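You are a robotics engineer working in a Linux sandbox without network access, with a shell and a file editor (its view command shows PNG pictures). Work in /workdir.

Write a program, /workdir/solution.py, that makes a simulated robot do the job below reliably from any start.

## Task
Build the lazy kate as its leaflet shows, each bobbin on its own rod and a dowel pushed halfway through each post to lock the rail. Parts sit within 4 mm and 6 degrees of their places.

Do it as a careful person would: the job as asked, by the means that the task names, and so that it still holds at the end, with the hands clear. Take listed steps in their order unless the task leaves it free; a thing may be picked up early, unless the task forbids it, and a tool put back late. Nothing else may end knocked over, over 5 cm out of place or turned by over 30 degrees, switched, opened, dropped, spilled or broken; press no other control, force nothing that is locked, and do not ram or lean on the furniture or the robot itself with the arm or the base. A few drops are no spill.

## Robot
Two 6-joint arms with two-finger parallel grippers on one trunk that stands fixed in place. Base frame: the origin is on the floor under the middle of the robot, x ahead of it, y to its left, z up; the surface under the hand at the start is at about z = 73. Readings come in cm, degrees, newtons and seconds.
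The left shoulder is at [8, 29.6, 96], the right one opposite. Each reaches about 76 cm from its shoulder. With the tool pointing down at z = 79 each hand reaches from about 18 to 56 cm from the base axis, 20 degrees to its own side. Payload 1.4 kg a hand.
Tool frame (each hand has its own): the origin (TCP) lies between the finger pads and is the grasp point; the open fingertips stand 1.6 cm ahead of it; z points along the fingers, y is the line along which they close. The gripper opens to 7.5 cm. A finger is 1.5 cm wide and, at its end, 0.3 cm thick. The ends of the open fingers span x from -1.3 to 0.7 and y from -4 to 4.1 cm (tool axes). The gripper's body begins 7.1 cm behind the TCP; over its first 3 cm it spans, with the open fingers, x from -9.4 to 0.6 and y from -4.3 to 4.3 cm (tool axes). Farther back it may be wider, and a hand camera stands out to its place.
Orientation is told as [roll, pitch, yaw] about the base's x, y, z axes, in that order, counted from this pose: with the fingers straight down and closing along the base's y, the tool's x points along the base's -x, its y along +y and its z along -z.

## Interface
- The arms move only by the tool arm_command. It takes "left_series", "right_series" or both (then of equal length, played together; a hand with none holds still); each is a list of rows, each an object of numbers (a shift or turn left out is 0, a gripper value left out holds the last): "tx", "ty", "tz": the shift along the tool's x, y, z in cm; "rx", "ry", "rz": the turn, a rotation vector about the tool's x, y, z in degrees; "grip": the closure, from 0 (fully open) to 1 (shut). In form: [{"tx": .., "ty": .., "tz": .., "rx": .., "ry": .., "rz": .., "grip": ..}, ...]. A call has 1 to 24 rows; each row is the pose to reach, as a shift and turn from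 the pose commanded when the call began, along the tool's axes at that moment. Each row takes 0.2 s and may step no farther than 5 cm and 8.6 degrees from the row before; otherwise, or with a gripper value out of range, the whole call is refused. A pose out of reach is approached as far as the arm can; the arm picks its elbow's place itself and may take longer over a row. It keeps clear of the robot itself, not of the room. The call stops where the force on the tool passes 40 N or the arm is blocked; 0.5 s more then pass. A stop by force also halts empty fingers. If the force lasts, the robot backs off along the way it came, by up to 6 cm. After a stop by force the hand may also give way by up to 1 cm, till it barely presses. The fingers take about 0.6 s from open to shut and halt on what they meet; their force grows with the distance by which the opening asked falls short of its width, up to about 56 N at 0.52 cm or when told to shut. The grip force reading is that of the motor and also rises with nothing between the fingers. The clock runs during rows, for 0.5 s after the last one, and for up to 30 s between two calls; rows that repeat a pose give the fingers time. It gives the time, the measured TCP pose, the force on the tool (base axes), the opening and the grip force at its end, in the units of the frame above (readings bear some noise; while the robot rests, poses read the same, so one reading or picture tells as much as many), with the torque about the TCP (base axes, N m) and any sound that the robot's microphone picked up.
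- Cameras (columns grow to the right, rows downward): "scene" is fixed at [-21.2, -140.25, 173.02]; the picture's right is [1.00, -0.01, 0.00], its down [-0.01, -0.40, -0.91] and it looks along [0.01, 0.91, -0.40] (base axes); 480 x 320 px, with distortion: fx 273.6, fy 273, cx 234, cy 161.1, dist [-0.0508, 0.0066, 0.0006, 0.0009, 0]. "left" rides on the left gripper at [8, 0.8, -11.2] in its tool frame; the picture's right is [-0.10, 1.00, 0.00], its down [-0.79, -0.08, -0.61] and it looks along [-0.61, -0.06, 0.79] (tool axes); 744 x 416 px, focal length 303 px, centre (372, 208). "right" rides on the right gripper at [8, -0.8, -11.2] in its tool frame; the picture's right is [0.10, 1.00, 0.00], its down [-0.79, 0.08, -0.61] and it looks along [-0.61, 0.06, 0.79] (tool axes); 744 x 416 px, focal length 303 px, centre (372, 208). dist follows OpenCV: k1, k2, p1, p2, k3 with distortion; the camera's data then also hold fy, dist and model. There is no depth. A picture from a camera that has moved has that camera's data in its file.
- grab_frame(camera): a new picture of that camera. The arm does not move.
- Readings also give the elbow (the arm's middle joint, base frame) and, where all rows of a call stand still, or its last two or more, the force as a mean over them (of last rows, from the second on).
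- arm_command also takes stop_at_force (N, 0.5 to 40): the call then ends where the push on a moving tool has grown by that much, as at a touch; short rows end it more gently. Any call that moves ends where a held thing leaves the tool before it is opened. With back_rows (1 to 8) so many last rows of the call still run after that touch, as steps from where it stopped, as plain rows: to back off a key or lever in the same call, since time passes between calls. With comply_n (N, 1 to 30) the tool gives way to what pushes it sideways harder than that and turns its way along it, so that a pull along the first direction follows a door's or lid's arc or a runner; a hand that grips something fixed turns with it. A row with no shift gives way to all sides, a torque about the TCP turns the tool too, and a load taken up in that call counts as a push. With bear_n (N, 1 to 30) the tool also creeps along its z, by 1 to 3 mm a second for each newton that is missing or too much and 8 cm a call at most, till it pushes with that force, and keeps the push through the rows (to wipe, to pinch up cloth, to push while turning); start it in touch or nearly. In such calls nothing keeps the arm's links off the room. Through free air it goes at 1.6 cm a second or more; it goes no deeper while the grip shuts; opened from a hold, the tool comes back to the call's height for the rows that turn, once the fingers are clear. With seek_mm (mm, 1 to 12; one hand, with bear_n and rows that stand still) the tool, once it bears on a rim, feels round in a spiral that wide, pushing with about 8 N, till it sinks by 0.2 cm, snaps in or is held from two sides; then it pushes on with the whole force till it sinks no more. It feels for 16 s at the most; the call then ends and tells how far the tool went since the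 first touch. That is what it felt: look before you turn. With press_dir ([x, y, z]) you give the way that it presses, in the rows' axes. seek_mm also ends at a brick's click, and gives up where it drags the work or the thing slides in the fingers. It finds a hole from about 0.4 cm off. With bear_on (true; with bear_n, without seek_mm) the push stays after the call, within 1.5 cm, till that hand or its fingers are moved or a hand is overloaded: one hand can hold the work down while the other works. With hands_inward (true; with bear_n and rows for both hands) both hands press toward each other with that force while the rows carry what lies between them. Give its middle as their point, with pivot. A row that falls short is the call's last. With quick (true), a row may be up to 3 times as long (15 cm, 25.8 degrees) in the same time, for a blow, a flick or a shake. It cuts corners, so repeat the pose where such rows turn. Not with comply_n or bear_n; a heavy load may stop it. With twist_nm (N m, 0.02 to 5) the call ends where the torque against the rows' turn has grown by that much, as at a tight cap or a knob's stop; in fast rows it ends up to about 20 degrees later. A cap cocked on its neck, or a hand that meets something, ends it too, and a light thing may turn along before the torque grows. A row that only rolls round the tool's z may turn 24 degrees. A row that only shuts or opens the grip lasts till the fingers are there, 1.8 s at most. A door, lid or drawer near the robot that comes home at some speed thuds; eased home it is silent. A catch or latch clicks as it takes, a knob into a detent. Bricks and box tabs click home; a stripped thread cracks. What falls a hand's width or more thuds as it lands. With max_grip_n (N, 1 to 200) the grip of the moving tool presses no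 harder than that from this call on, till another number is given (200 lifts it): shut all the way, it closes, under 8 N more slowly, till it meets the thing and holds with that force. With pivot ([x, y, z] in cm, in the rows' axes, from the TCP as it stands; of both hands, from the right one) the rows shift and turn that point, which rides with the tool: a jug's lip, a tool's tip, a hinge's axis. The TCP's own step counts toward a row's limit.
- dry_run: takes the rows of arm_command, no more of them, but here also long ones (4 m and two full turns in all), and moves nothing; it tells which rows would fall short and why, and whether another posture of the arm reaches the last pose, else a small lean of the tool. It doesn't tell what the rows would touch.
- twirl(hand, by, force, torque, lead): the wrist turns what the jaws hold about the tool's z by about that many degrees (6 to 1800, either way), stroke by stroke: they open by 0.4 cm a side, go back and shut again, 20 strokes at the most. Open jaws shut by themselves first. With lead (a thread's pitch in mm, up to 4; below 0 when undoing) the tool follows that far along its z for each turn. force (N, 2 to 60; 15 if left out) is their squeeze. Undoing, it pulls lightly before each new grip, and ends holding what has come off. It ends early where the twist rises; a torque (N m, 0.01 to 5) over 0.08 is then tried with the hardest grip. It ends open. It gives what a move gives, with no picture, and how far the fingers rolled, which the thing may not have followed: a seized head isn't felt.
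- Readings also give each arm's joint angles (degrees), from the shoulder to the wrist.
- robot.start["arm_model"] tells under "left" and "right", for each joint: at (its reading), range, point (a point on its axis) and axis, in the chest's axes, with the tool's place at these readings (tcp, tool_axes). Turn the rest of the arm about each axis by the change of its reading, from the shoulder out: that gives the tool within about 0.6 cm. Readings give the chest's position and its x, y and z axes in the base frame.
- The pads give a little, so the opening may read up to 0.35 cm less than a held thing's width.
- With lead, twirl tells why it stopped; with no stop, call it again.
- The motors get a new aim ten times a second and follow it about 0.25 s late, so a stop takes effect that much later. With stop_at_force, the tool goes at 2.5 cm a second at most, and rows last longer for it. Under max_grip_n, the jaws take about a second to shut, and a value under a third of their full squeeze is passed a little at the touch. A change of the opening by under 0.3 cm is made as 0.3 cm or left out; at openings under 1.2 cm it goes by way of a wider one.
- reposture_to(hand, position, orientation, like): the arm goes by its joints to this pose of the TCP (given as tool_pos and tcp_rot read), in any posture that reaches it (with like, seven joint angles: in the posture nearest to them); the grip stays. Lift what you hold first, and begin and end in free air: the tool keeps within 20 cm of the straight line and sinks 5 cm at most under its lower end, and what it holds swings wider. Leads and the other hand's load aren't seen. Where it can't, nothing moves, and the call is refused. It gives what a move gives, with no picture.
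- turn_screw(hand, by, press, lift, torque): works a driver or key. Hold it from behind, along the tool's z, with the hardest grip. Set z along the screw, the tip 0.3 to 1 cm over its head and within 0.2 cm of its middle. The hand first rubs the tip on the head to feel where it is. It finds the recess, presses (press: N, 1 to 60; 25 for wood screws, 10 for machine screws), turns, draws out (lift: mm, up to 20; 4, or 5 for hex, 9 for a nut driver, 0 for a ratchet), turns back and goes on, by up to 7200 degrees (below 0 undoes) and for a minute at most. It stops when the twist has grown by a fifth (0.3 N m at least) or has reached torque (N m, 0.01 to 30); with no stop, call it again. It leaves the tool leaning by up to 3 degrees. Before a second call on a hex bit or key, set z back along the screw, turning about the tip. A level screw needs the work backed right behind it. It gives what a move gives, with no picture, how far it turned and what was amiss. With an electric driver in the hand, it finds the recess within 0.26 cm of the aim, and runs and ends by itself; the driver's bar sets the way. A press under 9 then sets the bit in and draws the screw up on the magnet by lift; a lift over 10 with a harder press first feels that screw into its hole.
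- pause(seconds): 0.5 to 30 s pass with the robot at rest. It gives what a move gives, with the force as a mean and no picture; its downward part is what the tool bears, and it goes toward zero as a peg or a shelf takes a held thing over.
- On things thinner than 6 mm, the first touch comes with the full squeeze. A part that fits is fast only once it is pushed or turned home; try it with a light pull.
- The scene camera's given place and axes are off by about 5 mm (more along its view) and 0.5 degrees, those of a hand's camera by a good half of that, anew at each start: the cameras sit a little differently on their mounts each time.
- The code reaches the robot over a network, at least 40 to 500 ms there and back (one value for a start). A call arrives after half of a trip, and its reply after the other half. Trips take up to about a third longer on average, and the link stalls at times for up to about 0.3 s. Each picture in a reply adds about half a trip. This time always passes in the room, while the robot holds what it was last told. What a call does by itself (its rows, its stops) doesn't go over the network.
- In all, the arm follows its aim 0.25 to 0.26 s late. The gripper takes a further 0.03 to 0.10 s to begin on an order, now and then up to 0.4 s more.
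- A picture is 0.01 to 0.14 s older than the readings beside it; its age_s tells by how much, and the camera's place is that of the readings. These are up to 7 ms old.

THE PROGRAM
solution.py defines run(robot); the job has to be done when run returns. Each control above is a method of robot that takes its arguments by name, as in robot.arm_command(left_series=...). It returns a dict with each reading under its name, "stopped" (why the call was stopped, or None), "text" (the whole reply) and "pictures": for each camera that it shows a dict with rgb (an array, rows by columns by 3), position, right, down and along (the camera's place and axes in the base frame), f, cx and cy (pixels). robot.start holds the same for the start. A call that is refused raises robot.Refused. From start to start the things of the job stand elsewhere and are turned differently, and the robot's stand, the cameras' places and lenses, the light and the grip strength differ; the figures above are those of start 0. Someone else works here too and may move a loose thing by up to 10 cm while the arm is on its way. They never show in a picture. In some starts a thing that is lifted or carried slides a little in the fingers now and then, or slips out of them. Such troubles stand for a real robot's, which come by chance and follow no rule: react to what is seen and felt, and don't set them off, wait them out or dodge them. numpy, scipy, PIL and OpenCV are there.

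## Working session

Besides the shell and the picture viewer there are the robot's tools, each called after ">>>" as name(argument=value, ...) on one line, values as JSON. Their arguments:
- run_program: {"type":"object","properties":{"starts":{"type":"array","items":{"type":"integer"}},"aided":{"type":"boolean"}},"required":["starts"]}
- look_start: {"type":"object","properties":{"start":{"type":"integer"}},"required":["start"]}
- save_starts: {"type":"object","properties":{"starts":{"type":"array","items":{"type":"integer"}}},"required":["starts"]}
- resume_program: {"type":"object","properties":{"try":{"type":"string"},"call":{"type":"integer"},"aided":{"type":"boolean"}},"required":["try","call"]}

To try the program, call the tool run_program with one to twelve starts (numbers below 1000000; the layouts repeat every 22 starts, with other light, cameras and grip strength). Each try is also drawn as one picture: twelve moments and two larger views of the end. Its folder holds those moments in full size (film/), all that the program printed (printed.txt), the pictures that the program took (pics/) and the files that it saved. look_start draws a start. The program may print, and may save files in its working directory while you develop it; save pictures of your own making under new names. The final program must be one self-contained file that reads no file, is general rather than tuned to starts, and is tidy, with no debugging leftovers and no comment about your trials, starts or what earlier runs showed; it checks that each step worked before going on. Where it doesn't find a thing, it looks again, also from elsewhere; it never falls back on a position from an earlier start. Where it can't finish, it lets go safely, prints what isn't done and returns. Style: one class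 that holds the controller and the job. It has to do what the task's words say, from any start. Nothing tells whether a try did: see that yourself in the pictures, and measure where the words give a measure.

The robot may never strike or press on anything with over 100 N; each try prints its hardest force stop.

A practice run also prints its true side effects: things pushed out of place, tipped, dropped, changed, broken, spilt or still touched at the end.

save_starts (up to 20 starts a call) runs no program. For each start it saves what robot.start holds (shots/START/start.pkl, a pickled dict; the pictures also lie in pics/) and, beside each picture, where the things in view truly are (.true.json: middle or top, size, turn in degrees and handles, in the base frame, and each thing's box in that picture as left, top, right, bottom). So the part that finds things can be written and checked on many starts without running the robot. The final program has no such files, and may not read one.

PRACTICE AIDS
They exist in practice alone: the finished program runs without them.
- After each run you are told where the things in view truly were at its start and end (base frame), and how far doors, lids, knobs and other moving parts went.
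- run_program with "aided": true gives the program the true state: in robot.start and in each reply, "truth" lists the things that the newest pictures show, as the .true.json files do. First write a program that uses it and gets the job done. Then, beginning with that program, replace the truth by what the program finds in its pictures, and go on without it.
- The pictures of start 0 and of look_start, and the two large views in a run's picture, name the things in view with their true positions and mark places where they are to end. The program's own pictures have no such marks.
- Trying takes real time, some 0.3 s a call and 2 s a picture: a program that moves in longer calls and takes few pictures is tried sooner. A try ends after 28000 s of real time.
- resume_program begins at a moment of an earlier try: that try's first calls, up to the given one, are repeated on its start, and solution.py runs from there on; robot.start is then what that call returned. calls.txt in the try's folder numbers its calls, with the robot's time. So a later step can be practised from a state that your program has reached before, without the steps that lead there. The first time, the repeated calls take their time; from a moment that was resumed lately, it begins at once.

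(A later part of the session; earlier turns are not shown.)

```bash
cd /workdir && cat src/a_geom.py src/b_model.py src/d_arm.py
```

```text
"""Builds the lazy kate with two soft arms, guided by their hand cameras.

Lengths are in cm and angles in degrees. Poses are 4 x 4 matrices. The kit's frame has its origin on the mat
under the middle of the base, with x towards the leaflet, y to the left and z up.
"""
from functools import partial
from itertools import product
from types import SimpleNamespace

import cv2
import numpy as np
from scipy.sparse.csgraph import dijkstra
from scipy.spatial.transform import Rotation

X, Y, Z = np.eye(3)


# ---------------------------------------------------------------- poses

def turn(vector):
    """Rotation matrix of a rotation vector in degrees."""
    return cv2.Rodrigues(np.radians(np.asarray(vector, float)))[0]


def turn_of(matrix):
    """Rotation vector, in degrees, of a rotation matrix or of a pose."""
    return Rotation.from_matrix(matrix[:3, :3]).as_rotvec(degrees=True)


def pose(place=(0, 0, 0), axes=None):
    result = np.eye(4)
    result[:3, 3] = place
    if axes is not None:
        result[:3, :3] = axes
    return result


def inverse(frame):
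    return pose(-frame[:3, :3].T @ frame[:3, 3], frame[:3, :3].T)


def carry(frame, points):
    return np.asarray(points, float) @ frame[:3, :3].T + frame[:3, 3]


def shifted(frame, shift):
    return pose(frame[:3, 3] + shift, frame[:3, :3])


def twisted(frame, twist, centre):
    """The frame after a shift (twist[:3]) and a turn (twist[3:]) about a point."""
    axes = turn(twist[3:])
    return pose(centre + twist[:3] - axes @ centre, axes) @ frame


def twist_between(start, end, centre):
    """The twist about a point that brings one frame to another."""
    motion = end @ inverse(start)
    return np.r_[carry(motion, centre) - centre, turn_of(motion)]


def unit(vectors):
    return vectors / np.maximum(np.linalg.norm(vectors, axis=-1, keepdims=True), 1e-9)


def cross(a, b):
    return a[..., [1, 2, 0]] * b[..., [2, 0, 1]] - a[..., [2, 0, 1]] * b[..., [1, 2, 0]]


def angle_between(a, b):
    return float(np.degrees(np.arccos(np.clip(unit(a) @ unit(b), -1, 1))))


# ---------------------------------------------------------------- the kit's shapes

COLOURS = {
    'mat': (116, 135, 152), 'table': (160, 108, 72), 'pine': (225, 172, 100), 'walnut': (100, 60, 38),
    'leather': (115, 68, 50), 'cherry': (195, 115, 70), 'steel': (130, 112, 96), 'maple': (220, 195, 140),
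    'red': (140, 38, 36), 'yellow': (180, 150, 28), 'blue': (36, 52, 112), 'black': (50, 50, 51),
    'ring': (150, 125, 70), 'paper': (235, 228, 210), 'hole': (60, 42, 26), 'room': (200, 188, 175),
    'silver': (170, 167, 163),
}


def block(colour, centre, size, bevel=0.0, axes=None, edges=True):
    return SimpleNamespace(kind='block', colour=colour, frame=pose(centre, axes), half=np.array(size) / 2,
                           bevel=bevel, edges=edges)


def cylinder(colour, centre, diameter, length, bevel=0.0, axes=None, edges=True):
    solid = block(colour, centre, (diameter, diameter, length), bevel, axes, edges)
    solid.kind = 'cylinder'
    return solid


def hole(centre, size, axes=None):
    """The mouth of a hole in a face: round for one size, else rectangular."""
    half = np.r_[np.broadcast_to(size, 2), 0] / 2
    return SimpleNamespace(kind='slot' if np.ndim(size) else 'bore', colour='hole', frame=pose(centre, axes),
                           half=half, bevel=0.0, edges=True)


def body(name, solids, frame=None):
    return SimpleNamespace(name=name, solids=solids, frame=np.eye(4) if frame is None else frame)


def without(things, unwanted):
    return [thing for thing in things if not any(thing is other for other in unwanted)]


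FLIP = turn((180, 0, 0))
BASE_TOP, TABLE_TOP = 2.4, -0.9
ROW_X = 1.2
POST_Y = 12.8
ROD_Y = 7.0
CROSS_HOLE = 14.7
GUIDE_HOLE = (-3.7, -3.5)
PEG_HOLE = (-3.5, 10.0)
POST_STANDS = [(0, 26), (0, 35)]
ROD_STANDS = [(10, 24), (10, 30.5), (10, 37)]
WASHER_STANDS = [(-10, 23), (-10, 30.5), (-10, 38)]
DOWEL_STANDS = [(-12.5, -24), (-12.5, -30)]
GUIDE_STAND = (10, -37)
PEG_STAND = (-11, -37)
RAIL_STAND = (-14, 0)

BASE = [block('pine', (0, 0, 1.2), (11.2, 31, 2.4)),
        *[hole((ROW_X, y, BASE_TOP), (1.42, 1.82)) for y in (-POST_Y, POST_Y)],
        *[hole((ROW_X, y, BASE_TOP), 0.78) for y in (-ROD_Y, 0, ROD_Y)],
        hole((*GUIDE_HOLE, BASE_TOP), (0.83, 1.23)), hole((*PEG_HOLE, BASE_TOP), 1.03)]
STRIPS = [*[block('pine', (x, 0, 0.3), (0.7, 18.6, 0.6)) for x in (-6.05, 6.05)],
          *[block('pine', (0, y, 0.3), (6.7, 0.75, 0.6)) for y in (-15.97, 15.97)],
          *[block('pine', (RAIL_STAND[0], y, 0.4), (3.6, 0.8, 0.8), edges=False) for y in (-10, 10)]]
BOARD = [block('mat', (9, 0, -0.45), (58, 86, 0.9)), *STRIPS,
         *[block('pine', (x, y, 1.0), (2.9, 3.3, 2.0)) for x, y in POST_STANDS],
         *[block('pine', (x, y, 1.5), (2.3, 2.3, 3.0)) for x, y in ROD_STANDS],
         block('pine', (*GUIDE_STAND, 0.85), (2.3, 2.7, 1.7)),
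         block('pine', (*PEG_STAND, 0.85), (2.5, 2.5, 1.7)), hole((*PEG_STAND, 1.7), 1.1),
         *[block('pine', (x + dx, y, 0.72), (0.8, 1.9, 1.44), edges=False) for x, y in DOWEL_STANDS for dx in (-2, 2)],
         *[block('pine', (x, y, 0.4), (2.2, 2.2, 0.8), edges=False) for x, y in WASHER_STANDS]]
POST = [block('walnut', (0, 0, 0.9), (1.4, 1.8, 1.8)), block('walnut', (0, 0, 7.4), (2.38, 2.78, 11.2), 0.15),
        block('walnut', (0, 0, 14.6), (1.42, 1.8, 3.2), 0.03), block('walnut', (0, 0, 16.3), (1.05, 1.45, 0.2), 0.02),
        *[hole((0.7 * side, 0, CROSS_HOLE), 0.78, turn((0, 90 * side, 0))) for side in (-1, 1)]]
ROD = [cylinder('steel', (0, 0, 7.5), 0.78, 15, 0.2)]
WASHER = [cylinder('leather', (0, 0, 0.25), 4.18, 0.5), hole((0, 0, 0.5), 0.95), hole((0, 0, 0), 0.95, FLIP)]
DOWEL = [cylinder('cherry', (0, 0, 3.2), 0.7, 6.4, 0.1)]
RAIL = [block('pine', (0, 0, 0.6), (3, 30, 1.2)),
        *[hole((0, y, z), size, axes) for z, axes in ((1.2, None), (0, FLIP)) for y, size in
          ((-POST_Y, (1.49, 1.88)), (-ROD_Y, 1.06), (0, 1.06), (ROD_Y, 1.06), (POST_Y, (1.49, 1.88)))]]
GUIDE = [block('maple', (0, 0, 0.75), (0.8, 1.2, 1.5)), block('maple', (0, 0, 4.05), (1.38, 1.8, 5.1), 0.15),
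         cylinder('ring', (0, 0, 7.55), 1.8, 0.25, axes=turn((0, 90, 0)), edges=False)]
PEG = [cylinder('black', (0, 0, 0.8), 0.97, 1.6, 0.1), cylinder('black', (0, 0, 2.15), 1.38, 1.3, 0.1),
       cylinder('black', (0, 0, 3.7), 2.18, 2.0, 0.3)]


def bobbin_shape(colour):
    return [cylinder('maple', (0, 0, 0.25), 5.58, 0.5), cylinder(colour, (0, 0, 5), 4.82, 9, 0.5),
            cylinder('maple', (0, 0, 9.75), 5.58, 0.5), hole((0, 0, 10), 0.85), hole((0, 0, 0), 0.85, FLIP)]


TABLE = [block('table', (18.5, 0, -2.4), (79, 126, 3), edges=False),
         block('room', (0, 75, 30), (120, 20, 80), edges=False)]
LEAFLET = [block('paper', (28.1, 0, 13.25), (0.6, 42, 32.6), axes=turn((0, 35.6, 0)), edges=False)]
TRUNK = [block('black', (1, 0, 70), (26, 92, 40)), block('black', (-2, 0, 120), (10, 10, 70)),
         *[cylinder('black', (7, y, 94), 10.4, 12) for y in (-30, 30)]]
KIT_GUESS = (44, 3, 73.9)
LOOSE_HEIGHT = 11.0


# ---------------------------------------------------------------- the arms

TOOL_DOWN = np.diag([-1.0, 1.0, -1.0])
FULL_GAP = 7.5
TAKING_PLAY, LEAVING_PLAY = 1.8, 0.8
JOINT_LEVERS = np.array([0.8, 0.8, 0.6, 0.35, 0.3, 0.2])

# A finger's outline from its own camera, as (x, y beyond the pad, z) in the tool frame.
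FINGER_BACK = np.array([(0.6, 0.31, 1.55), (0.6, 0.455, 0.8), (0.6, 0.6, -0.11), (0.6, 0.745, -0.9),
                        (0.6, 0.985, -1.65), (0.6, 1.265, -2.3), (0.6, 1.5, -2.95), (0.6, 1.745, -3.45)])
FINGER_PAD = np.array([(0.5, 0.05, 1.6), (-0.45, 0.05, 1.6), (-0.9, 0.055, 1.16), (-1.27, 0.06, 0.77),
                       (-1.6, 0.05, 0.33), (-1.96, 0.065, -0.04), (-2.33, 0.08, -0.4)])
FINGER_ROOT = np.array([(0.6, 2.7, -5.2), (0.6, 2.9, -7), (-9.4, 2.9, -7), (-9.4, 0, -6), (-5, 0, -3.4), (0.6, 0, -7)])
# Balls (x, y, z, radius) that cover one finger and the rest of the hand.
FINGER_BALLS = np.array([(x, radius, z, radius) for z, radius, xs in [
    (1.38, 0.22, (0.4, 0.0, -0.4)), (0.6, 0.27, (0.35, -0.4, -1.1)), (-0.5, 0.38, (0.25, -0.9, -2.0)),
    (-1.9, 0.58, (0.05, -1.5, -3.0)), (-3.5, 0.9, (-0.25, -2.3, -4.3)), (-5.6, 1.35, (-0.7, -3.2, -5.7, -8.1))]
    for x in xs])
HAND_BALLS = np.array([(x, y, -8.2, 1.6) for x in (-0.9, -3.3, -5.7, -8.0) for y in (-3.4, -1.1, 1.1, 3.4)]
                      + [(-4.4, 0, -11.5, 3.2), (-4.4, 0, -14.5, 3.2), (-4.4, 0, -17.5, 3.5), (-8.0, 0, -11, 1.8),
                         (0.5, 0, -12.7, 1.0), (3, 0, -12.6, 1.1), (5.5, 0, -12.4, 1.3), (8.6, 0, -12.1, 2.6)])


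def tool_axes(tilt, heading, roll=0.0):
    """Axes of a tool that leans forward from pointing down, towards a heading, rolled about its own z."""
    return turn((0, 0, heading)) @ turn((0, -tilt, 0)) @ TOOL_DOWN @ turn((0, 0, roll))


def spin(axis, angles):
    """Rotation matrices about one of the three axes."""
    cosine, sine = np.cos(np.radians(angles)), np.sin(np.radians(angles))
    result = np.zeros(np.shape(angles) + (3, 3))
    first, second = (axis + 1) % 3, (axis + 2) % 3
    result[..., axis, axis] = 1
    result[..., first, first] = result[..., second, second] = cosine
    result[..., second, first], result[..., first, second] = sine, -sine
    return result


def make_linkage(model, chest):
    """The arm's links in its reference posture: upper arm up, forearm ahead, tool down. Joints count from there."""
    joints, reference = [0, 1, 3, 4, 5, 6], np.array([0, 0, 90, 90, 90, 0])
    points = np.vstack([np.array(model['point'])[joints], model['tcp']]) + chest
    axes = unit(np.array(model['axis'], float)[joints])
    for k, change in enumerate(reference - np.array(model['at'])[joints]):
        motion = twisted(np.eye(4), np.r_[0, 0, 0, axes[k] * change], points[k])
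        points[k:], axes[k:] = carry(motion, points[k:]), axes[k:] @ motion[:3, :3].T
    points[4, :2] = points[5, :2]
    limits = (np.array(model['range'])[joints] - reference[:, None]) * np.sign(axes.sum(1))[:, None]
    return SimpleNamespace(foot=points[0], links=np.diff(points[[0, 1, 2, 3, 4, 6]], axis=0), limits=np.sort(limits))


def forward(linkage, joints):
    """Tool poses for joint angles (any number by 6), with a point on each joint's axis and the axes."""
    joints = np.asarray(joints, float)
    frames = [spin(2, joints[..., 0])]
    for k, axis in enumerate((1, 1, 1, 0, 2)):
        frames.append(frames[-1] @ spin(axis, joints[..., k + 1]))
    points = [np.broadcast_to(linkage.foot, joints.shape[:-1] + (3,))]
    for k, link in zip((0, 1, 2, 3, 5), linkage.links):
        points.append(points[-1] + frames[k] @ link)
    tool = np.zeros(joints.shape[:-1] + (4, 4))
    tool[..., :3, :3], tool[..., :3, 3], tool[..., 3, 3] = frames[5] @ TOOL_DOWN, points[5], 1
    axes = [frame[..., axis] for frame, axis in zip(frames, (2, 1, 1, 1, 0, 2))]
    return tool, np.stack(points[:5] + points[4:5], -2), np.stack(axes, -2)


def backward(linkage, tools):
    """Joint angles, elbow up, for tool poses. Out of reach, the arm comes out stretched."""
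    axes = tools[..., :3, :3] @ TOOL_DOWN
    wrist = tools[..., :3, 3] - axes @ linkage.links[4] - linkage.foot
    swing = np.degrees(np.arctan2(wrist[..., 1], wrist[..., 0]))
    local = spin(2, -swing) @ axes
    pitch = np.arctan2(local[..., 0, 2], local[..., 2, 2])
    side = -np.arcsin(np.clip(local[..., 1, 2], -1, 1))
    roll = np.arctan2(local[..., 1, 0], local[..., 1, 1])
    offset, upper, fore, drop = linkage.links[:4, 2] + 1j * linkage.links[:4, 0]
    span = wrist[..., 2] + 1j * np.hypot(wrist[..., 0], wrist[..., 1]) - offset - drop * np.exp(1j * pitch)
    bend = np.arccos(np.clip((abs(span) ** 2 - abs(upper) ** 2 - abs(fore) ** 2) / (2 * abs(upper * fore)), -1, 1))
    elbow = bend - np.angle(fore / upper)
    shoulder = np.angle(span / (upper + fore * np.exp(1j * elbow)))
    rest = np.degrees(np.stack([shoulder, elbow, pitch - shoulder - elbow, side, roll], -1))
    return np.concatenate([swing[..., None], rest], -1)


def joint_room(linkage, joints):
    """Degrees left before the nearest joint limit or a nearly stretched elbow."""
    stretched = -np.degrees(np.arctan2(linkage.links[2, 0], linkage.links[2, 2]))
    room = np.minimum(joints - linkage.limits[:, 0], linkage.limits[:, 1] - joints)
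    room[..., 2] = np.minimum(room[..., 2], joints[..., 2] - stretched - 16)
    room[..., 4] -= 10
    return room.min(-1)


def sag_torques(points, axes):
    """Roughly the torque that the arm's own weight puts on each joint, in N m."""
    centres = np.array([(points[1] + points[2]) / 2, (points[2] + points[3]) / 2, points[4], points[4] - 6 * axes[5]])
    weights = np.array([15, 10, 4.5, 9]) * (np.array([1, 2, 3, 5]) >= np.arange(6)[:, None])
    moments = (cross(centres - points[:, None], -Z) * weights[..., None]).sum(1) / 100
    return (moments * axes).sum(1)


def hand_balls(gap):
    """Balls that cover a hand, for one gap between its fingers or for each of many."""
    finger = FINGER_BALLS + np.asarray(gap)[..., None, None] * (0, 0.5, 0, 0)
    rest = np.broadcast_to(HAND_BALLS, finger.shape[:-2] + HAND_BALLS.shape)
    return np.concatenate([finger, finger * (1, -1, 1, 1), rest], -2)


def shape_balls(solids):
    """Balls that roughly fill a shape."""
    balls = []
    for solid in solids:
        if solid.colour == 'hole':
            continue
        radius = min(solid.half.min(), 1.2)
        counts = np.ceil((solid.half - radius) / max(radius, 0.5) - 0.05).astype(int) + 1
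        spans = [np.linspace(radius - half, half - radius, count) for half, count in zip(solid.half, counts)]
        grid = np.stack(np.meshgrid(*spans), -1).reshape(-1, 3)
        if solid.kind == 'cylinder':
            rim = np.abs(grid[:, :2]).max(1) > solid.half[0] - radius - 1e-6
            grid = grid[rim]
            grid[:, :2] = unit(grid[:, :2]) * (solid.half[0] - radius)
        balls.append(np.column_stack([carry(solid.frame, grid), np.full(len(grid), radius)]))
    return np.vstack(balls)


def place_balls(frames, balls):
    """Balls carried by each of some poses."""
    centres = balls[..., :3] @ np.swapaxes(frames[..., :3, :3], -1, -2) + frames[..., None, :3, 3]
    return np.concatenate([centres, np.broadcast_to(balls[..., 3:], centres.shape[:-1] + (1,))], -1)


def link_balls(points):
    """Balls along the upper arm, the forearm and the wrist, from the joints' points."""
    steps = [(1, 0.6, 4.5), (1, 0.8, 4.5), (1, 1.0, 5.5), (2, 0.2, 5.0), (2, 0.4, 4.0), (2, 0.6, 4.0), (2, 0.8, 4.0),
             (2, 1.0, 4.8), (3, 0.6, 5.0), (3, 1.0, 5.8)]
    centres = np.stack([points[..., k, :] * (1 - share) + points[..., k + 1, :] * share for k, share, _ in steps], -2)
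    radii = np.broadcast_to(np.array(steps)[:, 2:], centres.shape[:-1] + (1,))
    return np.concatenate([centres, radii], -1)


def clearance(balls, bodies, horizon=6.0):
    """For each set of balls, its least distance from some bodies, up to a horizon."""
    flat = balls.reshape(-1, 4)
    least = np.full(len(flat), horizon)
    low, high = (flat[:, :3] - flat[:, 3:] - horizon).T.copy(), (flat[:, :3] + flat[:, 3:] + horizon).T.copy()
    for thing in bodies:
        for solid in thing.solids:
            if solid.colour == 'hole':
                continue
            frame = thing.frame @ solid.frame
            extent = np.abs(frame[:3, :3]) @ solid.half
            near = np.flatnonzero(low[2] < frame[2, 3] + extent[2])
            for axis in (1, 0):
                near = near[(low[axis, near] < frame[axis, 3] + extent[axis])
                            & (high[axis, near] > frame[axis, 3] - extent[axis])]
            if not len(near):
                continue
            local = np.abs((flat[near, :3] - frame[:3, 3]) @ frame[:3, :3])
            if solid.kind == 'cylinder':
                local[:, 0] = local[:, 1] = np.hypot(local[:, 0], local[:, 1])
            beyond = (local - solid.half)[:, int(solid.kind == 'cylinder'):]
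            distance = np.linalg.norm(np.maximum(beyond, 0), axis=1) + np.minimum(beyond.max(1), 0)
            least[near] = np.minimum(least[near], distance - flat[near, 3])
    return least.reshape(balls.shape[:-1]).min(-1)


def ball_clearance(balls, others):
    """For each set of balls, its least distance from one other set."""
    first, second = balls[..., :3], others[:, :3]
    squares = (first ** 2).sum(-1)[..., None] + (second ** 2).sum(-1) - 2 * first @ second.T
    return (np.sqrt(np.maximum(squares, 0)) - balls[..., 3:] - others[:, 3]).min((-1, -2))


def lowest(balls):
    return (balls[..., 2] - balls[..., 3]).min(-1)


def cheapest_path(nodes, risks, risk, known):
    """The cheapest path through some postures from the first to the second, or None, and its greatest risk.

    The risks along a step are only worked out once it lies on a promising path, and are kept in known.
    Steps that pass near a place where another one was blocked become less promising.
    """
    places = nodes * JOINT_LEVERS
    lengths = np.linalg.norm(places[:, None] - places, axis=-1) + 1e-6
    hopes, costs = lengths + 5 + np.maximum(risks[:, None], risks), np.full(lengths.shape, np.nan)

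    def search(graph):
        totals, before = dijkstra(graph, indices=1, return_predecessors=True)
        path = [0]
        while np.isfinite(totals[0]) and path[-1] != 1:
            path.append(before[path[-1]])
        return path if len(path) > 1 else None

    def check(a, b):
        if (a, b) not in known:
            known[a, b] = risk(np.linspace(nodes[a], nodes[b], int(lengths[a, b] / 1.2) + 4))
        costs[a, b] = costs[b, a] = lengths[a, b] + 5 + known[a, b].max()
        blocked = np.linspace(places[a], places[b], len(known[a, b]))[known[a, b] > 40]
        if len(blocked):
            squares = ((places - blocked[len(blocked) // 2]) ** 2).sum(1)
            along = (squares[:, None] - squares + lengths ** 2) / (2 * lengths)
            nearest = np.clip(along, 0, lengths)
            hopes[:] += 30 * np.exp(-(squares[:, None] - nearest * (2 * along - nearest)) / 25)

    for step in list(known):
        check(*step)
    for _ in range(80):
        path = search(np.where(np.isnan(costs), hopes, costs)) or []
        open_steps = [step for step in zip(path, path[1:]) if np.isnan(costs[step])]
        if not open_steps:
            break
        for step in open_steps:
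            check(*step)
    path = search(np.where(np.isnan(costs), np.inf, costs))
    return path, (costs - lengths - 5)[path[:-1], path[1:]].max() if path else np.inf


def stirring(count, radius, way):
    """Shifts that circle round a way, out to a radius and back to the middle."""
    steps = np.arange(count)
    radii = radius * np.minimum(np.minimum(0.4 + 1.2 * steps / count, 1), (count - 1 - steps) / 3)
    first = unit(cross(way, Y if abs(way[1]) < 0.7 else X))
    angles = np.radians(45 * steps)[:, None]
    return radii[:, None] * (np.cos(angles) * first + np.sin(angles) * cross(way, first))


def hide_balls(view, balls):
    """Marks what some balls cover in a view as hidden."""
    mask = view.hidden.astype(np.uint8)
    for (pixel, depth), radius in zip(zip(*project(view, balls[:, :3])), balls[:, 3]):
        if depth > radius and np.abs(pixel).max() < 2000:
            cv2.circle(mask, tuple(pixel.astype(int)), int((radius + 0.3) * view.focal / depth), 1, -1)
    view.hidden = mask > 0


def hide_fingers(view, tool, gap):
    """Marks what a hand's own fingers cover in its view as hidden."""
    mask = np.zeros(view.hidden.shape, np.uint8)
    pieces = [np.array([(x, y, z) for x in (-9.4, 0.7) for y in (-6.5, 6.5) for z in (-6.1, -9)])]
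    tip, root = np.vstack([FINGER_BACK[:4], FINGER_PAD]), np.vstack([FINGER_BACK[3:], FINGER_PAD[-1:], FINGER_ROOT])
    pieces += [(corners + (0, gap / 2, 0)) * (1, sign, 1) for sign in (-1, 1) for corners in (tip, root)]
    for corners in pieces:
        cv2.fillConvexPoly(mask, cv2.convexHull(project(view, carry(tool, corners))[0].round().astype(np.int32)), 1)
    view.hidden = cv2.dilate(mask, np.ones((7, 7), np.uint8)) > 0


def finger_edges(view, gap):
    """The fingers' edges, for a view whose pose is given in the tool frame."""
    points, normals = [], []
    for sign in (-1, 1):
        for line, outward in ((FINGER_BACK, 1), (FINGER_PAD, -1)):
            line = (line + (0, gap / 2, 0)) * (1, sign, 1)
            for start, end in zip(line[:-1], line[1:]):
                across = unit(np.subtract(*project(view, np.array([end, start]))[0]))[::-1] * (1, -1)
                points += [start + (end - start) * share for share in (0.15, 0.38, 0.62, 0.85)]
                normals += [across * np.sign(across[0] * sign * outward)] * 4
        tip = np.array([(0.6, sign * (gap / 2 + y), 1.6) for y in (0.12, 0.15, 0.18, 0.21, 0.24)])
        points, normals = points + list(tip), normals + [np.array([0.0, -1.0])] * len(tip)
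    count = len(points)
    return SimpleNamespace(points=np.array(points), normal=np.array(normals), kind=np.zeros(count, int),
                           contrast=np.tile([-1.0, 0, 0], (count, 1)), strength=np.full(count, 0.4),
                           either=np.zeros(count, bool))


def fit_mount(views, gaps, nominal):
    """Where a camera truly sits in its tool's frame, from the fingers in its pictures. None if they don't show."""
    views = [SimpleNamespace(**{**vars(view), 'frame': nominal, 'hidden': np.zeros_like(view.hidden)})
             for view in views]
    best = (0.45, None)
    for depth in (-0.7, 0.0, 0.7):
        mount = nominal @ pose((0, 0, depth))
        views[0].frame = mount
        shift = best_shift(views[0], finger_edges(views[0], gaps[0]), 30)
        mount = mount @ pose(np.r_[-shift * (14.5 - depth) / views[0].focal, 0])
        for width in (8, 5, 3, 2, 2):
            for view in views:
                view.frame = mount
            sightings = [(view, finger_edges(view, gap)) for view, gap in zip(views, gaps)]
            twist, _, agree = fit_twist(sightings, mount[:3, 3], -twist_between(nominal, mount, mount[:3, 3]),
                                        spread_of(0.5, 0.15), width)
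            mount = inverse(twisted(np.eye(4), twist, mount[:3, 3])) @ mount
        best = max(best, (share_found(sightings, agree)[0], mount), key=lambda pair: pair[0])
    return best[1]
```

```bash
cd /workdir && cat src/e_parts.py
```

```text
# ---------------------------------------------------------------- the loose parts

def corners_of(solid):
    """Points whose hull is a solid."""
    angles = np.radians(np.arange(0, 360, 22.5))
    circle, square = np.column_stack([np.cos(angles), np.sin(angles)]), [(1, 1), (1, -1), (-1, -1), (-1, 1)]
    ring = circle if solid.kind == 'cylinder' else square
    return carry(solid.frame, np.array([(x, y, z) for x, y in ring for z in (-1, 1)]) * solid.half)


def grips_at(spots, depths, tilts, sides):
    """Grips as (tool pose in the part's frame, width, merit).

    spots: (y, z, merit); depths: (how far the spot lies ahead of the TCP, merit);
    tilts of the tool from the part's z: (degrees, merit); sides: (heading, width).
    """
    return [(pose((0, y, z), tool_axes(tilt, heading)) @ pose((0, 0, -ahead)), width, bonus + firmness + liking)
            for (y, z, bonus), (ahead, firmness), (tilt, liking), (heading, width)
            in product(spots, depths, tilts, sides)]


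def grip_table(grips, margin=0.2, slack=5.0):
    """Grips as arrays, with the room in cm and in degrees of a joint that they must leave."""
    poses, widths, merits = map(np.array, zip(*grips))
    return SimpleNamespace(poses=poses, widths=widths, merits=merits, margin=margin, slack=slack)


def loosened(grips, leeway):
    """The same grips, asking for less room."""
    return SimpleNamespace(**{**vars(grips), 'margin': grips.margin - leeway, 'slack': grips.slack * (1 - leeway)})


def traits(solids, grips, ups, depth, turns=24, flips=False, force=200, lift=3.0, hover=2.5, drops=(0.0,), lean=1.0,
           through=False, rolls=(0,), odd_ups=()):
    """What sets one kind of part apart.

    ups: which of its axes may point up when it is set down, and odd_ups when it has fallen or been moved;
    depth: how far it slides from its host's mouth to its seat;
    turns, flips: it looks the same after so many turns about its z, and end for end; force: the grip it is held with;
    lift: what clears its stand; hover: how far before the mouth it is brought, in case it has sunk in the fingers;
    drops: how far short of its seat the hand may let go; lean: its play when seated;
    through: it has no stop and does not fall home, but stays where it is pushed; rolls: angles off its side
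    at which it may be laid down, so that it topples onto another side than the one it was found on.
    """
    size = np.ptp(np.vstack([corners_of(solid) for solid in solids]), axis=0)
    length = size[2]
    twins = [pose(axes=turn((0, 0, 360 * k / turns))) for k in range(turns)]
    twins += [twin @ pose((0, 0, length), FLIP) for twin in twins if flips]
    grips = [grip for grip in grips if clearance(place_balls(grip[0], HAND_BALLS), [body('', solids)]) > 0.4]
    return dict(solids=solids, colour=max(solids, key=lambda solid: solid.half.prod()).colour, length=length,
                span=size.max(), width=np.median(size), axis=np.eye(3)[size.argmax()], middle=length / 2 * Z,
                twins=np.array(twins), round=turns > 2, ups=ups, all_ups=[*ups, *odd_ups], depth=depth, force=force,
                lift=lift, hover=hover, drops=drops, lean=lean, through=through, rolls=rolls, grips=grip_table(grips))


LEANING = [(tilt, 0) for tilt in range(25, 86, 10)]
UPRIGHT = [(30, 0), (40, 0), (50, 0), (60, -0.3), (70, -0.8), (80, -1.5)]
FALLEN = [(tilt, -3) for tilt in (95, 110, 125, -55, -70, -85, -100, -120)]
POST_SIDES = [(0, 2.8), (90, 2.4)]
POST_GRIPS = (grips_at([(0, 9, 0), (0, 10.5, 0), (0, 12, -0.3)], [(0, 0), (0.8, -1)], UPRIGHT, POST_SIDES)
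              + grips_at([(0, 5, -1), (0, 8, 0), (0, 11, 0)], [(0.8, 0), (1.4, -1)], FALLEN, POST_SIDES))
ROD_GRIPS = (grips_at([(0, 7, 0.3), (0, 8.5, 0), (0, 10, -0.3)], [(0, 0), (1.4, -2)], UPRIGHT, [(0, 0.8)])
             + grips_at([(0, 7.5, 0), (0, 10, -0.5), (0, 12.5, -1.5)], [(1.4, 0)], FALLEN, [(0, 0.8)]))
WASHER_GRIPS = grips_at([(0, 0.25, 0)], [(1.0, 0), (1.5, -1.5)],
                        [(0, -0.8), (15, 0), (25, 0), (35, -0.4), (45, -1.6), (55, -2.6)], [(0, 4.1)])
# A bobbin is held by its top flange, best deep between the fingers, or else by its yarn.
BOBBIN_GRIPS = (grips_at([(0, 7.75, 0)], [(0, 0)], LEANING[:5], [(0, 5.5)])
                + grips_at([(0, 8.75, -0.7), (0, 9.75, -1.4)], [(0, 0)], LEANING, [(0, 5.5)])
                + grips_at([(0, 9.75, -3)], [(0.9, 0)], LEANING, [(0, 5.5)])
                + grips_at([(0, 5, -3)], [(0, 0), (0.6, -0.5)], [(90, 0), (105, 0), (120, 0), (135, 0)], [(0, 4.8)]))
RAIL_GRIPS = grips_at([(y, 0.6, -abs(y) / 4) for y in (-7, -3.5, 0, 3.5, 7)], [(1.0, 0), (1.3, -0.5), (1.55, -1.5)],
                      [(tilt, 0) for tilt in (0, 15, 30, 45)], [(90, 3.0)])
DOWEL_GRIPS = grips_at([(0, 3.6, 0), (0, 4.6, -0.5), (0, 5.6, -0.5)], [(0.9, 0), (1.4, -1.5)],
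                       [(-tilt, 0) for tilt in (45, 55, 65, 75, 90)], [(0, 0.7)])
GUIDE_SIDES = [(0, 1.8), (90, 1.4)]
GUIDE_GRIPS = (grips_at([(0, 3.5, 0), (0, 4.5, -0.4), (0, 5.5, -0.8)], [(0, 0), (1.2, -1.5)],
                        [(15, 0)] + UPRIGHT + FALLEN, GUIDE_SIDES)
               + grips_at([(0, 2.3, -3)], [(0.6, 0), (1.2, -1)], FALLEN + [(140, -3)], GUIDE_SIDES))
PEG_GRIPS = grips_at([(0, 3.7, 0)], [(0.3, 0), (0.9, -1)],
                     [(0, 0), (15, 0)] + UPRIGHT + FALLEN + [(150, -3)], [(0, 2.2)])
KINDS = {
    'post': traits(POST, POST_GRIPS, [X, Y], 1.8, turns=2, hover=4.0, lean=0.25, odd_ups=[Z]),
    'rod': traits(ROD, ROD_GRIPS, [X], 1.9, flips=True, lift=4.2, hover=5.5, lean=2.0),
    'washer': traits(WASHER, WASHER_GRIPS, [Z], 13.1, flips=True, force=20, drops=(3, 4, 5, 6, 7, 8.5)),
    'rail': traits(RAIL, RAIL_GRIPS, [Z], 3.4, turns=2, flips=True, odd_ups=[unit(Z + 0.27 * X), unit(Z - 0.27 * X)]),
    'dowel': traits(DOWEL, DOWEL_GRIPS, [X], 3.9, flips=True, drops=(0.0, 2.0, 2.3), lean=2.5, through=True),
    'guide': traits(GUIDE, GUIDE_GRIPS, [X, Y], 1.5, turns=2, hover=3.5, rolls=(0, -33, 33), odd_ups=[Z]),
    'peg': traits(PEG, PEG_GRIPS, [Z, X, -Z], 1.6, odd_ups=[unit(X + 0.21 * Z)]),
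    **{f'{colour} bobbin': traits(bobbin_shape(colour), BOBBIN_GRIPS, [Z, X], 12.6, flips=True, force=40, hover=4.0,
                                  drops=(0.1, 0.5, 1.0, 2.0))
       for colour in ('red', 'yellow', 'blue')},
}
IN_STAND = spread_of((0.15, 0.15, 0.03), (0.7, 0.7, 2))
IN_FENCE = spread_of((0.1, 0.1, 0.01), (0.05, 0.05, 0.4))
LYING = spread_of((1, 1, 0.2), (2, 2, 10))
LEVEL = spread_of((0.5, 0.5, 0.04), (0.4, 0.4, 5))
PROPPED = spread_of(0.2, 3)
SHIFTED = spread_of((0.5, 0.5, 0.1), (1, 1, 3))
TUMBLED = spread_of((1, 1, 0.8), 18)


def make_part(name, stand, seat, hosts, loose=False):
    """A part with the pose that it should start in, the one that it must end in, and what it is joined to there.

    frame and doubt tell where it was last seen; rest and spread where it can be, given what it rests on.
    A loose part has no sure place and has to be found first; entry is where on its way in it went missing, if it did.
    failures lists the grips that did not work, shun the lines of sight under which it did not go in, and ghosts
    the places where no hand could get at it. alarms counts how often it seemed to be gone when a hand came near.
    """
    return SimpleNamespace(name=name, frame=stand, rest=stand, spread=IN_STAND, doubt=IN_STAND, seat=seat, hosts=hosts,
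                           loose=loose, found=not loose, seated=False, entry=None, attempts=0, failures=[], shun=[],
                           ghosts=[], alarms=0, **KINDS[name])


def list_steps(base):
    """The leaflet's steps, each as its parts in the order in which they are easiest to reach."""
    def row(y, z):
        return pose((ROW_X, y, z))

    rod_places = (-ROD_Y, 0, ROD_Y)
    posts = [make_part('post', pose((*stand, 0.2)), row(y, 0.6), [base])
             for stand, y in zip(POST_STANDS, (-POST_Y, POST_Y))]
    rods = [make_part('rod', pose((*stand, 0)), row(y, 0.5), [base]) for stand, y in zip(ROD_STANDS, rod_places)]
    washers = [make_part('washer', pose((*stand, 0.8)), row(y, BASE_TOP), [rod])
               for stand, y, rod in zip(WASHER_STANDS, rod_places, rods)]
    bobbins = [make_part(f'{colour} bobbin', pose((5, -30, 0)), row(rod_places[k], 2.9), [rods[k]], loose=True)
               for colour, k in (('yellow', 1), ('blue', 0), ('red', 2))]
    rail = make_part('rail', pose((*RAIL_STAND, 0.8)), row(0, 13.6), posts, loose=True)
    dowels = [make_part('dowel', pose((x + 3.2, y, 1.53), turn((0, -90, 0))),
                        post.seat @ pose((3.2, 0, CROSS_HOLE), turn((0, -90, 0))), [post])
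              for (x, y), post in zip(DOWEL_STANDS, posts)]
    peg = make_part('peg', pose((*PEG_STAND, 0)), pose((*PEG_HOLE, 0.8)), [base], loose=True)
    guide = make_part('guide', pose((*GUIDE_STAND, 0.2)), pose((*GUIDE_HOLE, 0.9)), [base])
    return [posts, rods, washers, bobbins, [rail], dowels, [peg, guide]]


def meeting_points(part, height):
    """Where a part's foot, that far short of its seat, meets each of its hosts if they stand as drawn."""
    places = np.array([host.seat[:3, 3] for host in part.hosts])
    return carry(part.seat, height * Z) + places - places.mean(0)


def mouth_doubt(part):
    """How unsure it is where a part's hosts stand, as a vector across its way in."""
    doubts = []
    for host, mouth in zip(part.hosts, meeting_points(part, part.depth)):
        lever = mouth - carry(host.frame, host.middle)
        slopes = part.seat[:3, :2].T @ np.hstack([np.eye(3), np.radians(cross(np.eye(3), lever)).T])
        squares, ways = np.linalg.eigh(slopes @ host.doubt @ slopes.T)
        doubts.append(part.seat[:3, :2] @ ways[:, 1] * np.sqrt(squares[1]))
    return max(doubts, key=np.linalg.norm)


def aim_for(part, height):
    """The pose of a part that far short of its seat, shifted and turned along with its hosts.

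    Along its way in it follows them by half, so that it ends near both their middle and its place as drawn.
    """
    drawn, way = meeting_points(part, height), part.seat[:3, 2]
    actual = np.array([carry(host.frame @ inverse(host.seat), point) for host, point in zip(part.hosts, drawn)])
    actual -= np.outer((actual - drawn) @ way, way) / 2
    skew = np.degrees(cross(unit(drawn[-1] - drawn[0]), unit(actual[-1] - actual[0])))
    return pose(actual.mean(0), turn(skew * Z) @ part.seat[:3, :3])


def misfit(part):
    """How far a part is short of its seat, how far beside its way there, and by what angle it is askew.

    A part that bridges two hosts is farther short at its higher end, by rise.
    """
    height = carry(inverse(aim_for(part, 0)) @ part.frame, part.middle)[2] - part.middle[2]
    relative = inverse(aim_for(part, np.clip(height, 0, part.depth))) @ part.frame
    offset, axes = carry(relative, part.middle) - part.middle, (relative @ part.twins)[:, :3, :3]
    cosine = axes[:, 2, 2] if part.round else (np.trace(axes, axis1=1, axis2=2) - 1) / 2
    return SimpleNamespace(height=np.clip(height, 0, part.depth) + offset[2], aside=np.hypot(*offset[:2]),
                           angle=np.degrees(np.arccos(np.clip(cosine.max(), -1, 1))),
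                           rise=abs(relative[2, 1]) * np.ptp(meeting_points(part, 0)[:, 1]) / 2)


def is_entered(part):
    off = misfit(part)
    return -3 < off.height < part.depth - 0.45 and off.aside < 1.2 and off.angle < 15


def is_caught(part):
    """Whether a part has entered at each of its hosts."""
    off = misfit(part)
    return is_entered(part) and off.height + off.rise < part.depth - 0.45


def is_beside(part):
    """Whether a part stands beside its hole and not on the rim. Feeling for the hole would then twist the grip."""
    off = misfit(part)
    return off.aside > 0.3 and off.height > part.depth - 0.06


def is_home(part):
    off = misfit(part)
    low, high = (-0.2, 0.2) if part.through else (-0.5, 0.3 - off.rise)
    return low < off.height < high and off.aside < 0.3 + 0.03 * part.length and off.angle < 5.5


def aim_tool(part, plan, height):
    """The pose of the tool that holds a part that far short of its seat."""
    return aim_for(part, height) @ plan.twin @ inverse(plan.arm.hold)


def passage(part, plan):
    """The poses that the tool goes through on the rest of a part's way in."""
    top = misfit(part).height if is_caught(part) else part.depth + part.hover
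    return [aim_tool(part, plan, height) for height in np.linspace(top, plan.drop, 4)]


def nearest_twin(part, frame, target):
    """The number of the twin that turns a pose of a part most nearly into another."""
    return np.argmax(np.trace((inverse(target) @ frame @ part.twins)[:, :3, :3], axis1=1, axis2=2))


def host_lean(part):
    return max(angle_between(host.frame[:3, 2], Z) for host in part.hosts)


def settle(part):
    """From now on a part is taken to rest on its seat, with the lean that its fit allows."""
    frame = part.frame @ part.twins[nearest_twin(part, part.frame, part.seat)]
    part.frame, part.rest = shifted(frame, (0, 0, carry(part.seat - frame, part.middle)[2])), part.seat
    part.spread = wobble(part.seat[:3, :3] @ (part.middle - Z), (0.1, 0.1, 0.01), (part.lean, part.lean, 1.0))
    part.seated = True


def pinched(tool, frame, grip):
    """The pose of a part, meant to be held by a grip, once the closing fingers have centred it."""
    hold = inverse(tool) @ frame
    off = twist_between(inverse(grip), hold, np.zeros(3))
    return tool @ twisted(inverse(grip), off * (1, 0, 1, 0, 1, 0), np.zeros(3))


def strain(tool, frame, other):
    """How much two poses of a held part differ in the ways that the pads hardly allow."""
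    off = twist_between(inverse(tool) @ frame, inverse(tool) @ other, np.zeros(3))
    return ((off[[1, 3, 5]] / (0.08, 1.8, 1.8)) ** 2).sum()


def verdict(fit, fewest=16):
    """Whether a fit shows a part to be there; None where too little of it is in view."""
    if fit.count < fewest:
        return None
    return bool(fit.share > fit.bars.there)


def is_clear(fit):
    """Whether a fit leaves no doubt."""
    return verdict(fit) and fit.share > fit.bars.clear


def is_absent(fit):
    """Whether a fit shows beyond doubt that a part is not there."""
    return fit.count >= 30 and fit.share < 0.15


def evidence(fit):
    """The edges that a fit found, less what counts against it for those that it missed."""
    return fit.count * (fit.share - fit.bars.even)


def support_of(fit):
    return fit.count * (fit.share - 0.3)


def unlike(shun):
    """A merit of lines of sight: along none of some others."""
    return lambda rays: -sum(3 * np.exp(-(np.linalg.norm(rays - ray, axis=1) / 0.3) ** 2) for ray in shun)


def novelty(shun):
    """A merit of lines of sight: steep, and along none of some others."""
    return lambda rays: unlike(shun)(rays) - 2 * rays[:, 2]


def crossing(way, other):
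    """A merit of lines of sight: square to another one, when both are seen along a way."""
    return lambda rays: 5 * np.linalg.norm(cross(unit(cross(rays, way)), unit(cross(other, way))), axis=1)


def parallax(way, shun):
    """A merit of lines of sight: beside the last of some others, they range a thing that lies along a way."""
    return lambda rays: novelty(shun)(rays) + 0.7 * crossing(way, shun[-1])(rays)


def broadside(way):
    """A merit of lines of sight: square to a way."""
    return lambda rays: -8 * np.abs(rays @ way)


def extremes(part):
    """Points at a part's middle and near its ends."""
    solid = max(part.solids, key=lambda solid: solid.half.prod())
    reach = np.array([0, solid.half[1], part.length / 2]) - 0.2
    signs = np.array([(0, 0, 0), (0, 1, 1), (0, -1, 1), (0, 1, -1), (0, -1, -1)])
    return carry(part.frame, part.middle + signs * reach)


def shows(view, points, scene):
    """Which points a view shows from near enough, with nothing before them."""
    eye = view.frame[:3, 3]
    (pixels, depth), distance = project(view, points), np.linalg.norm(points - eye, axis=1)
    uncovered = cast(scene, eye, unit(points - eye))[0] > distance - 1
    return in_sight(view, pixels, 6) & (depth > 0) & (distance < 52) & uncovered


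def resting_poses(part, up, step):
    """The poses of a part that lies with one of its axes up on a level surface at z = 0, its middle over the origin."""
    corners = np.vstack([corners_of(solid) for solid in part.solids]) - part.middle
    axes = Rotation.align_vectors([Z], [up])[0].as_matrix()
    span = 1 if part.round and abs(up[2]) == 1 else 180 if abs(up[2]) > 0.9 or part.twins[-1, 2, 2] < 0 else 360
    height = -(corners @ up).min()
    return [pose(height * Z, turn(yaw * Z) @ axes) @ pose(-part.middle) for yaw in range(0, span, step)]


def levelled(part, frame):
    """The pose nearest to a given one in which a part lies level."""
    ups = ((frame @ part.twins)[:, :3, :3] @ np.transpose(part.all_ups)).transpose(0, 2, 1).reshape(-1, 3)
    tilt = Rotation.align_vectors([Z], [ups[np.argmax(ups[:, 2])]])[0].as_rotvec(degrees=True)
    return twisted(frame, np.r_[0, 0, 0, tilt], carry(frame, part.middle))


def landed(part, frame, way, reach, things):
    """The pose in which a part first meets a thing as it passes through a given one along a way."""
    frames = np.array([shifted(frame, way * step) for step in np.linspace(-reach, reach, 61)])
    return frames[np.argmax(clearance(place_balls(frames, shape_balls(part.solids)), without(things, [part])) < 0)]


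def blind_spread(part, view):
    """The spread of the twists of a part that hardly change how it looks in a view."""
    ray, way = unit(carry(part.frame, part.middle) - view.frame[:3, 3]), part.frame[:3, :3] @ part.axis
    twists = np.zeros((4, 6))
    twists[:2, :3] = 2.5 * ray, 0.08 * part.span * way
    twists[2:, 3:] = 15 * unit(cross(ray, way)), 12 * (not part.round) * way
    return twists.T @ twists + spread_of(0.1, 1)


def exposed(rgb, gain):
    """A colour in brighter or dimmer light. Near the top of its range a camera washes it out."""
    rgb = np.multiply(rgb, gain)
    return 255 - np.maximum(255 - rgb, 10) * np.clip(1.8 - rgb.max() / 250, 0.6, 1)


def colour_gains(view, scene, colour):
    """For every second pixel, from -1 to 1: does it look more like a colour than like what the scene has there?

    Also tells which of these pixels lie before the leaflet, whose drawings have the same colours.
    """
    tones, hidden = view.tone[::2, ::2], view.hidden[::2, ::2]
    pixels = 2 * np.indices(hidden.shape)[::-1].reshape(2, -1).T
    expected = cast(scene, view.frame[:3, 3], rays_of(view, pixels))[1].reshape(tones.shape)
    on_mat, on_pine, on_paper, in_room, alike = (np.all(expected == TONES[name], -1)
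                                                 for name in ('mat', 'pine', 'paper', 'room', colour))
    plain = ~hidden & ~on_paper & ~in_room
    if plain.sum() < 500:
        return np.zeros(hidden.shape, np.float32), on_paper
    light = np.median((tones - expected)[plain & on_mat if (plain & on_mat).sum() > 500 else plain], 0)
    shades = [tone(exposed(COLOURS[colour], shade * np.exp(2 * light[0]))) + light * (0, 1, 1)
              for shade in (0.75, 1.0, 1.25, 1.5, 1.75)]
    unlike_scene, unlike_room, *unlike_shades = (np.linalg.norm((tones - other) * (0.8, 1, 1), axis=-1)
                                                 for other in [expected + light, TONES['room'] + light] + shades)
    unlike_rest = np.minimum(unlike_scene, np.where(on_mat | on_pine, 0.55, np.minimum(unlike_room, 0.55)))
    gains = np.clip((unlike_rest - np.min(unlike_shades, 0) - 0.03) / 0.2, -1, 1)
    border = cv2.morphologyEx(expected, cv2.MORPH_GRADIENT, np.ones((3, 3))).max(-1) > 0
    return np.where(~hidden & ~in_room & ~alike & ~border, gains, 0).astype(np.float32), on_paper


def match_silhouette(view, part, frame, gains, reach):
    """Slides a part's silhouette over the gains. Gives the best sum and the pixel where its middle then lies."""
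    eye = view.frame[:3, 3]
    solids = sorted((solid for solid in part.solids if solid.colour != 'hole'),
                    key=lambda solid: -np.linalg.norm(carry(frame, solid.frame[:3, 3]) - eye))
    hulls = [np.clip(project(view, carry(frame, corners_of(as_seen(solid, frame, eye))))[0] / 2, -150, 500)
             for solid in solids]
    low, high = np.floor(np.vstack(hulls).min(0)).astype(int), np.ceil(np.vstack(hulls).max(0)).astype(int)
    mask = np.zeros((high - low + 1)[::-1], np.float32)
    for solid, hull in zip(solids, hulls):
        eighths = cv2.convexHull(((hull - low) * 8).astype(np.int32))
        cv2.fillConvexPoly(mask, eighths, float(solid.colour == part.colour), shift=3)
    size = tuple((high - low + 1 + 2 * reach).tolist())
    window = cv2.warpAffine(gains, np.column_stack([np.eye(2), reach - low]), size)
    sums = cv2.matchTemplate(window, mask, cv2.TM_CCORR)
    sums *= 1 - 0.05 * (((np.indices(sums.shape) - reach) / reach) ** 2).sum(0)
    _, best, _, shift = cv2.minMaxLoc(sums)
    return best, project(view, carry(frame, part.middle))[0] + 2 * (np.array(shift) - reach)


def guess_poses(view, part, gains, on_paper, ground):
    """Resting poses of a part that would explain the patches of its colour in a view, the likeliest first."""
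    eye = view.frame[:3, 3]

    def laid(resting, pixel, level):
        ray = rays_of(view, pixel)
        place = eye + ray * (level + carry(resting, part.middle)[2] - eye[2]) / min(ray[2], -0.15)
        return shifted(resting, (place[0], place[1], level))

    def level_under(frame):
        depth = cast(ground, np.r_[carry(frame, part.middle)[:2], 30.0], -Z[None])[0][0]
        return round(float(np.clip(30 - depth, TABLE_TOP, BASE_TOP)), 2)

    _, _, boxes, centres = cv2.connectedComponentsWithStats(((gains > 0.3) & ~on_paper).astype(np.uint8))
    guesses = []
    for box, centre in sorted(zip(boxes[1:], 2 * centres[1:]), key=lambda blob: -blob[0][4])[:6]:
        slope = -rays_of(view, centre)[2]
        size = part.span * view.focal * slope / eye[2] / 2
        if box[4] < 12 or slope < 0.3 or not 0.1 * size < box[2:4].max() < 3 * size:
            continue
        reach = 6 + int(size / 2)
        for up in part.all_ups:
            restings = resting_poses(part, up, min(10, int(60 * part.width / part.span)))
            for level in {level_under(laid(restings[0], centre, level)) for level in (0, BASE_TOP)}:
                rated = [(*match_silhouette(view, part, laid(resting, centre, level), gains, reach), resting)
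                         for resting in restings]
                for _, pixel, resting in sorted(rated, key=lambda entry: -entry[0])[:2]:
                    under = level_under(laid(resting, pixel, level))
                    score, pixel = match_silhouette(view, part, laid(resting, pixel, under), gains, 5)
                    guesses.append((score, laid(resting, pixel, under)))
    return [frame for score, frame in sorted(guesses, key=lambda guess: -guess[0]) if score > 8]
```

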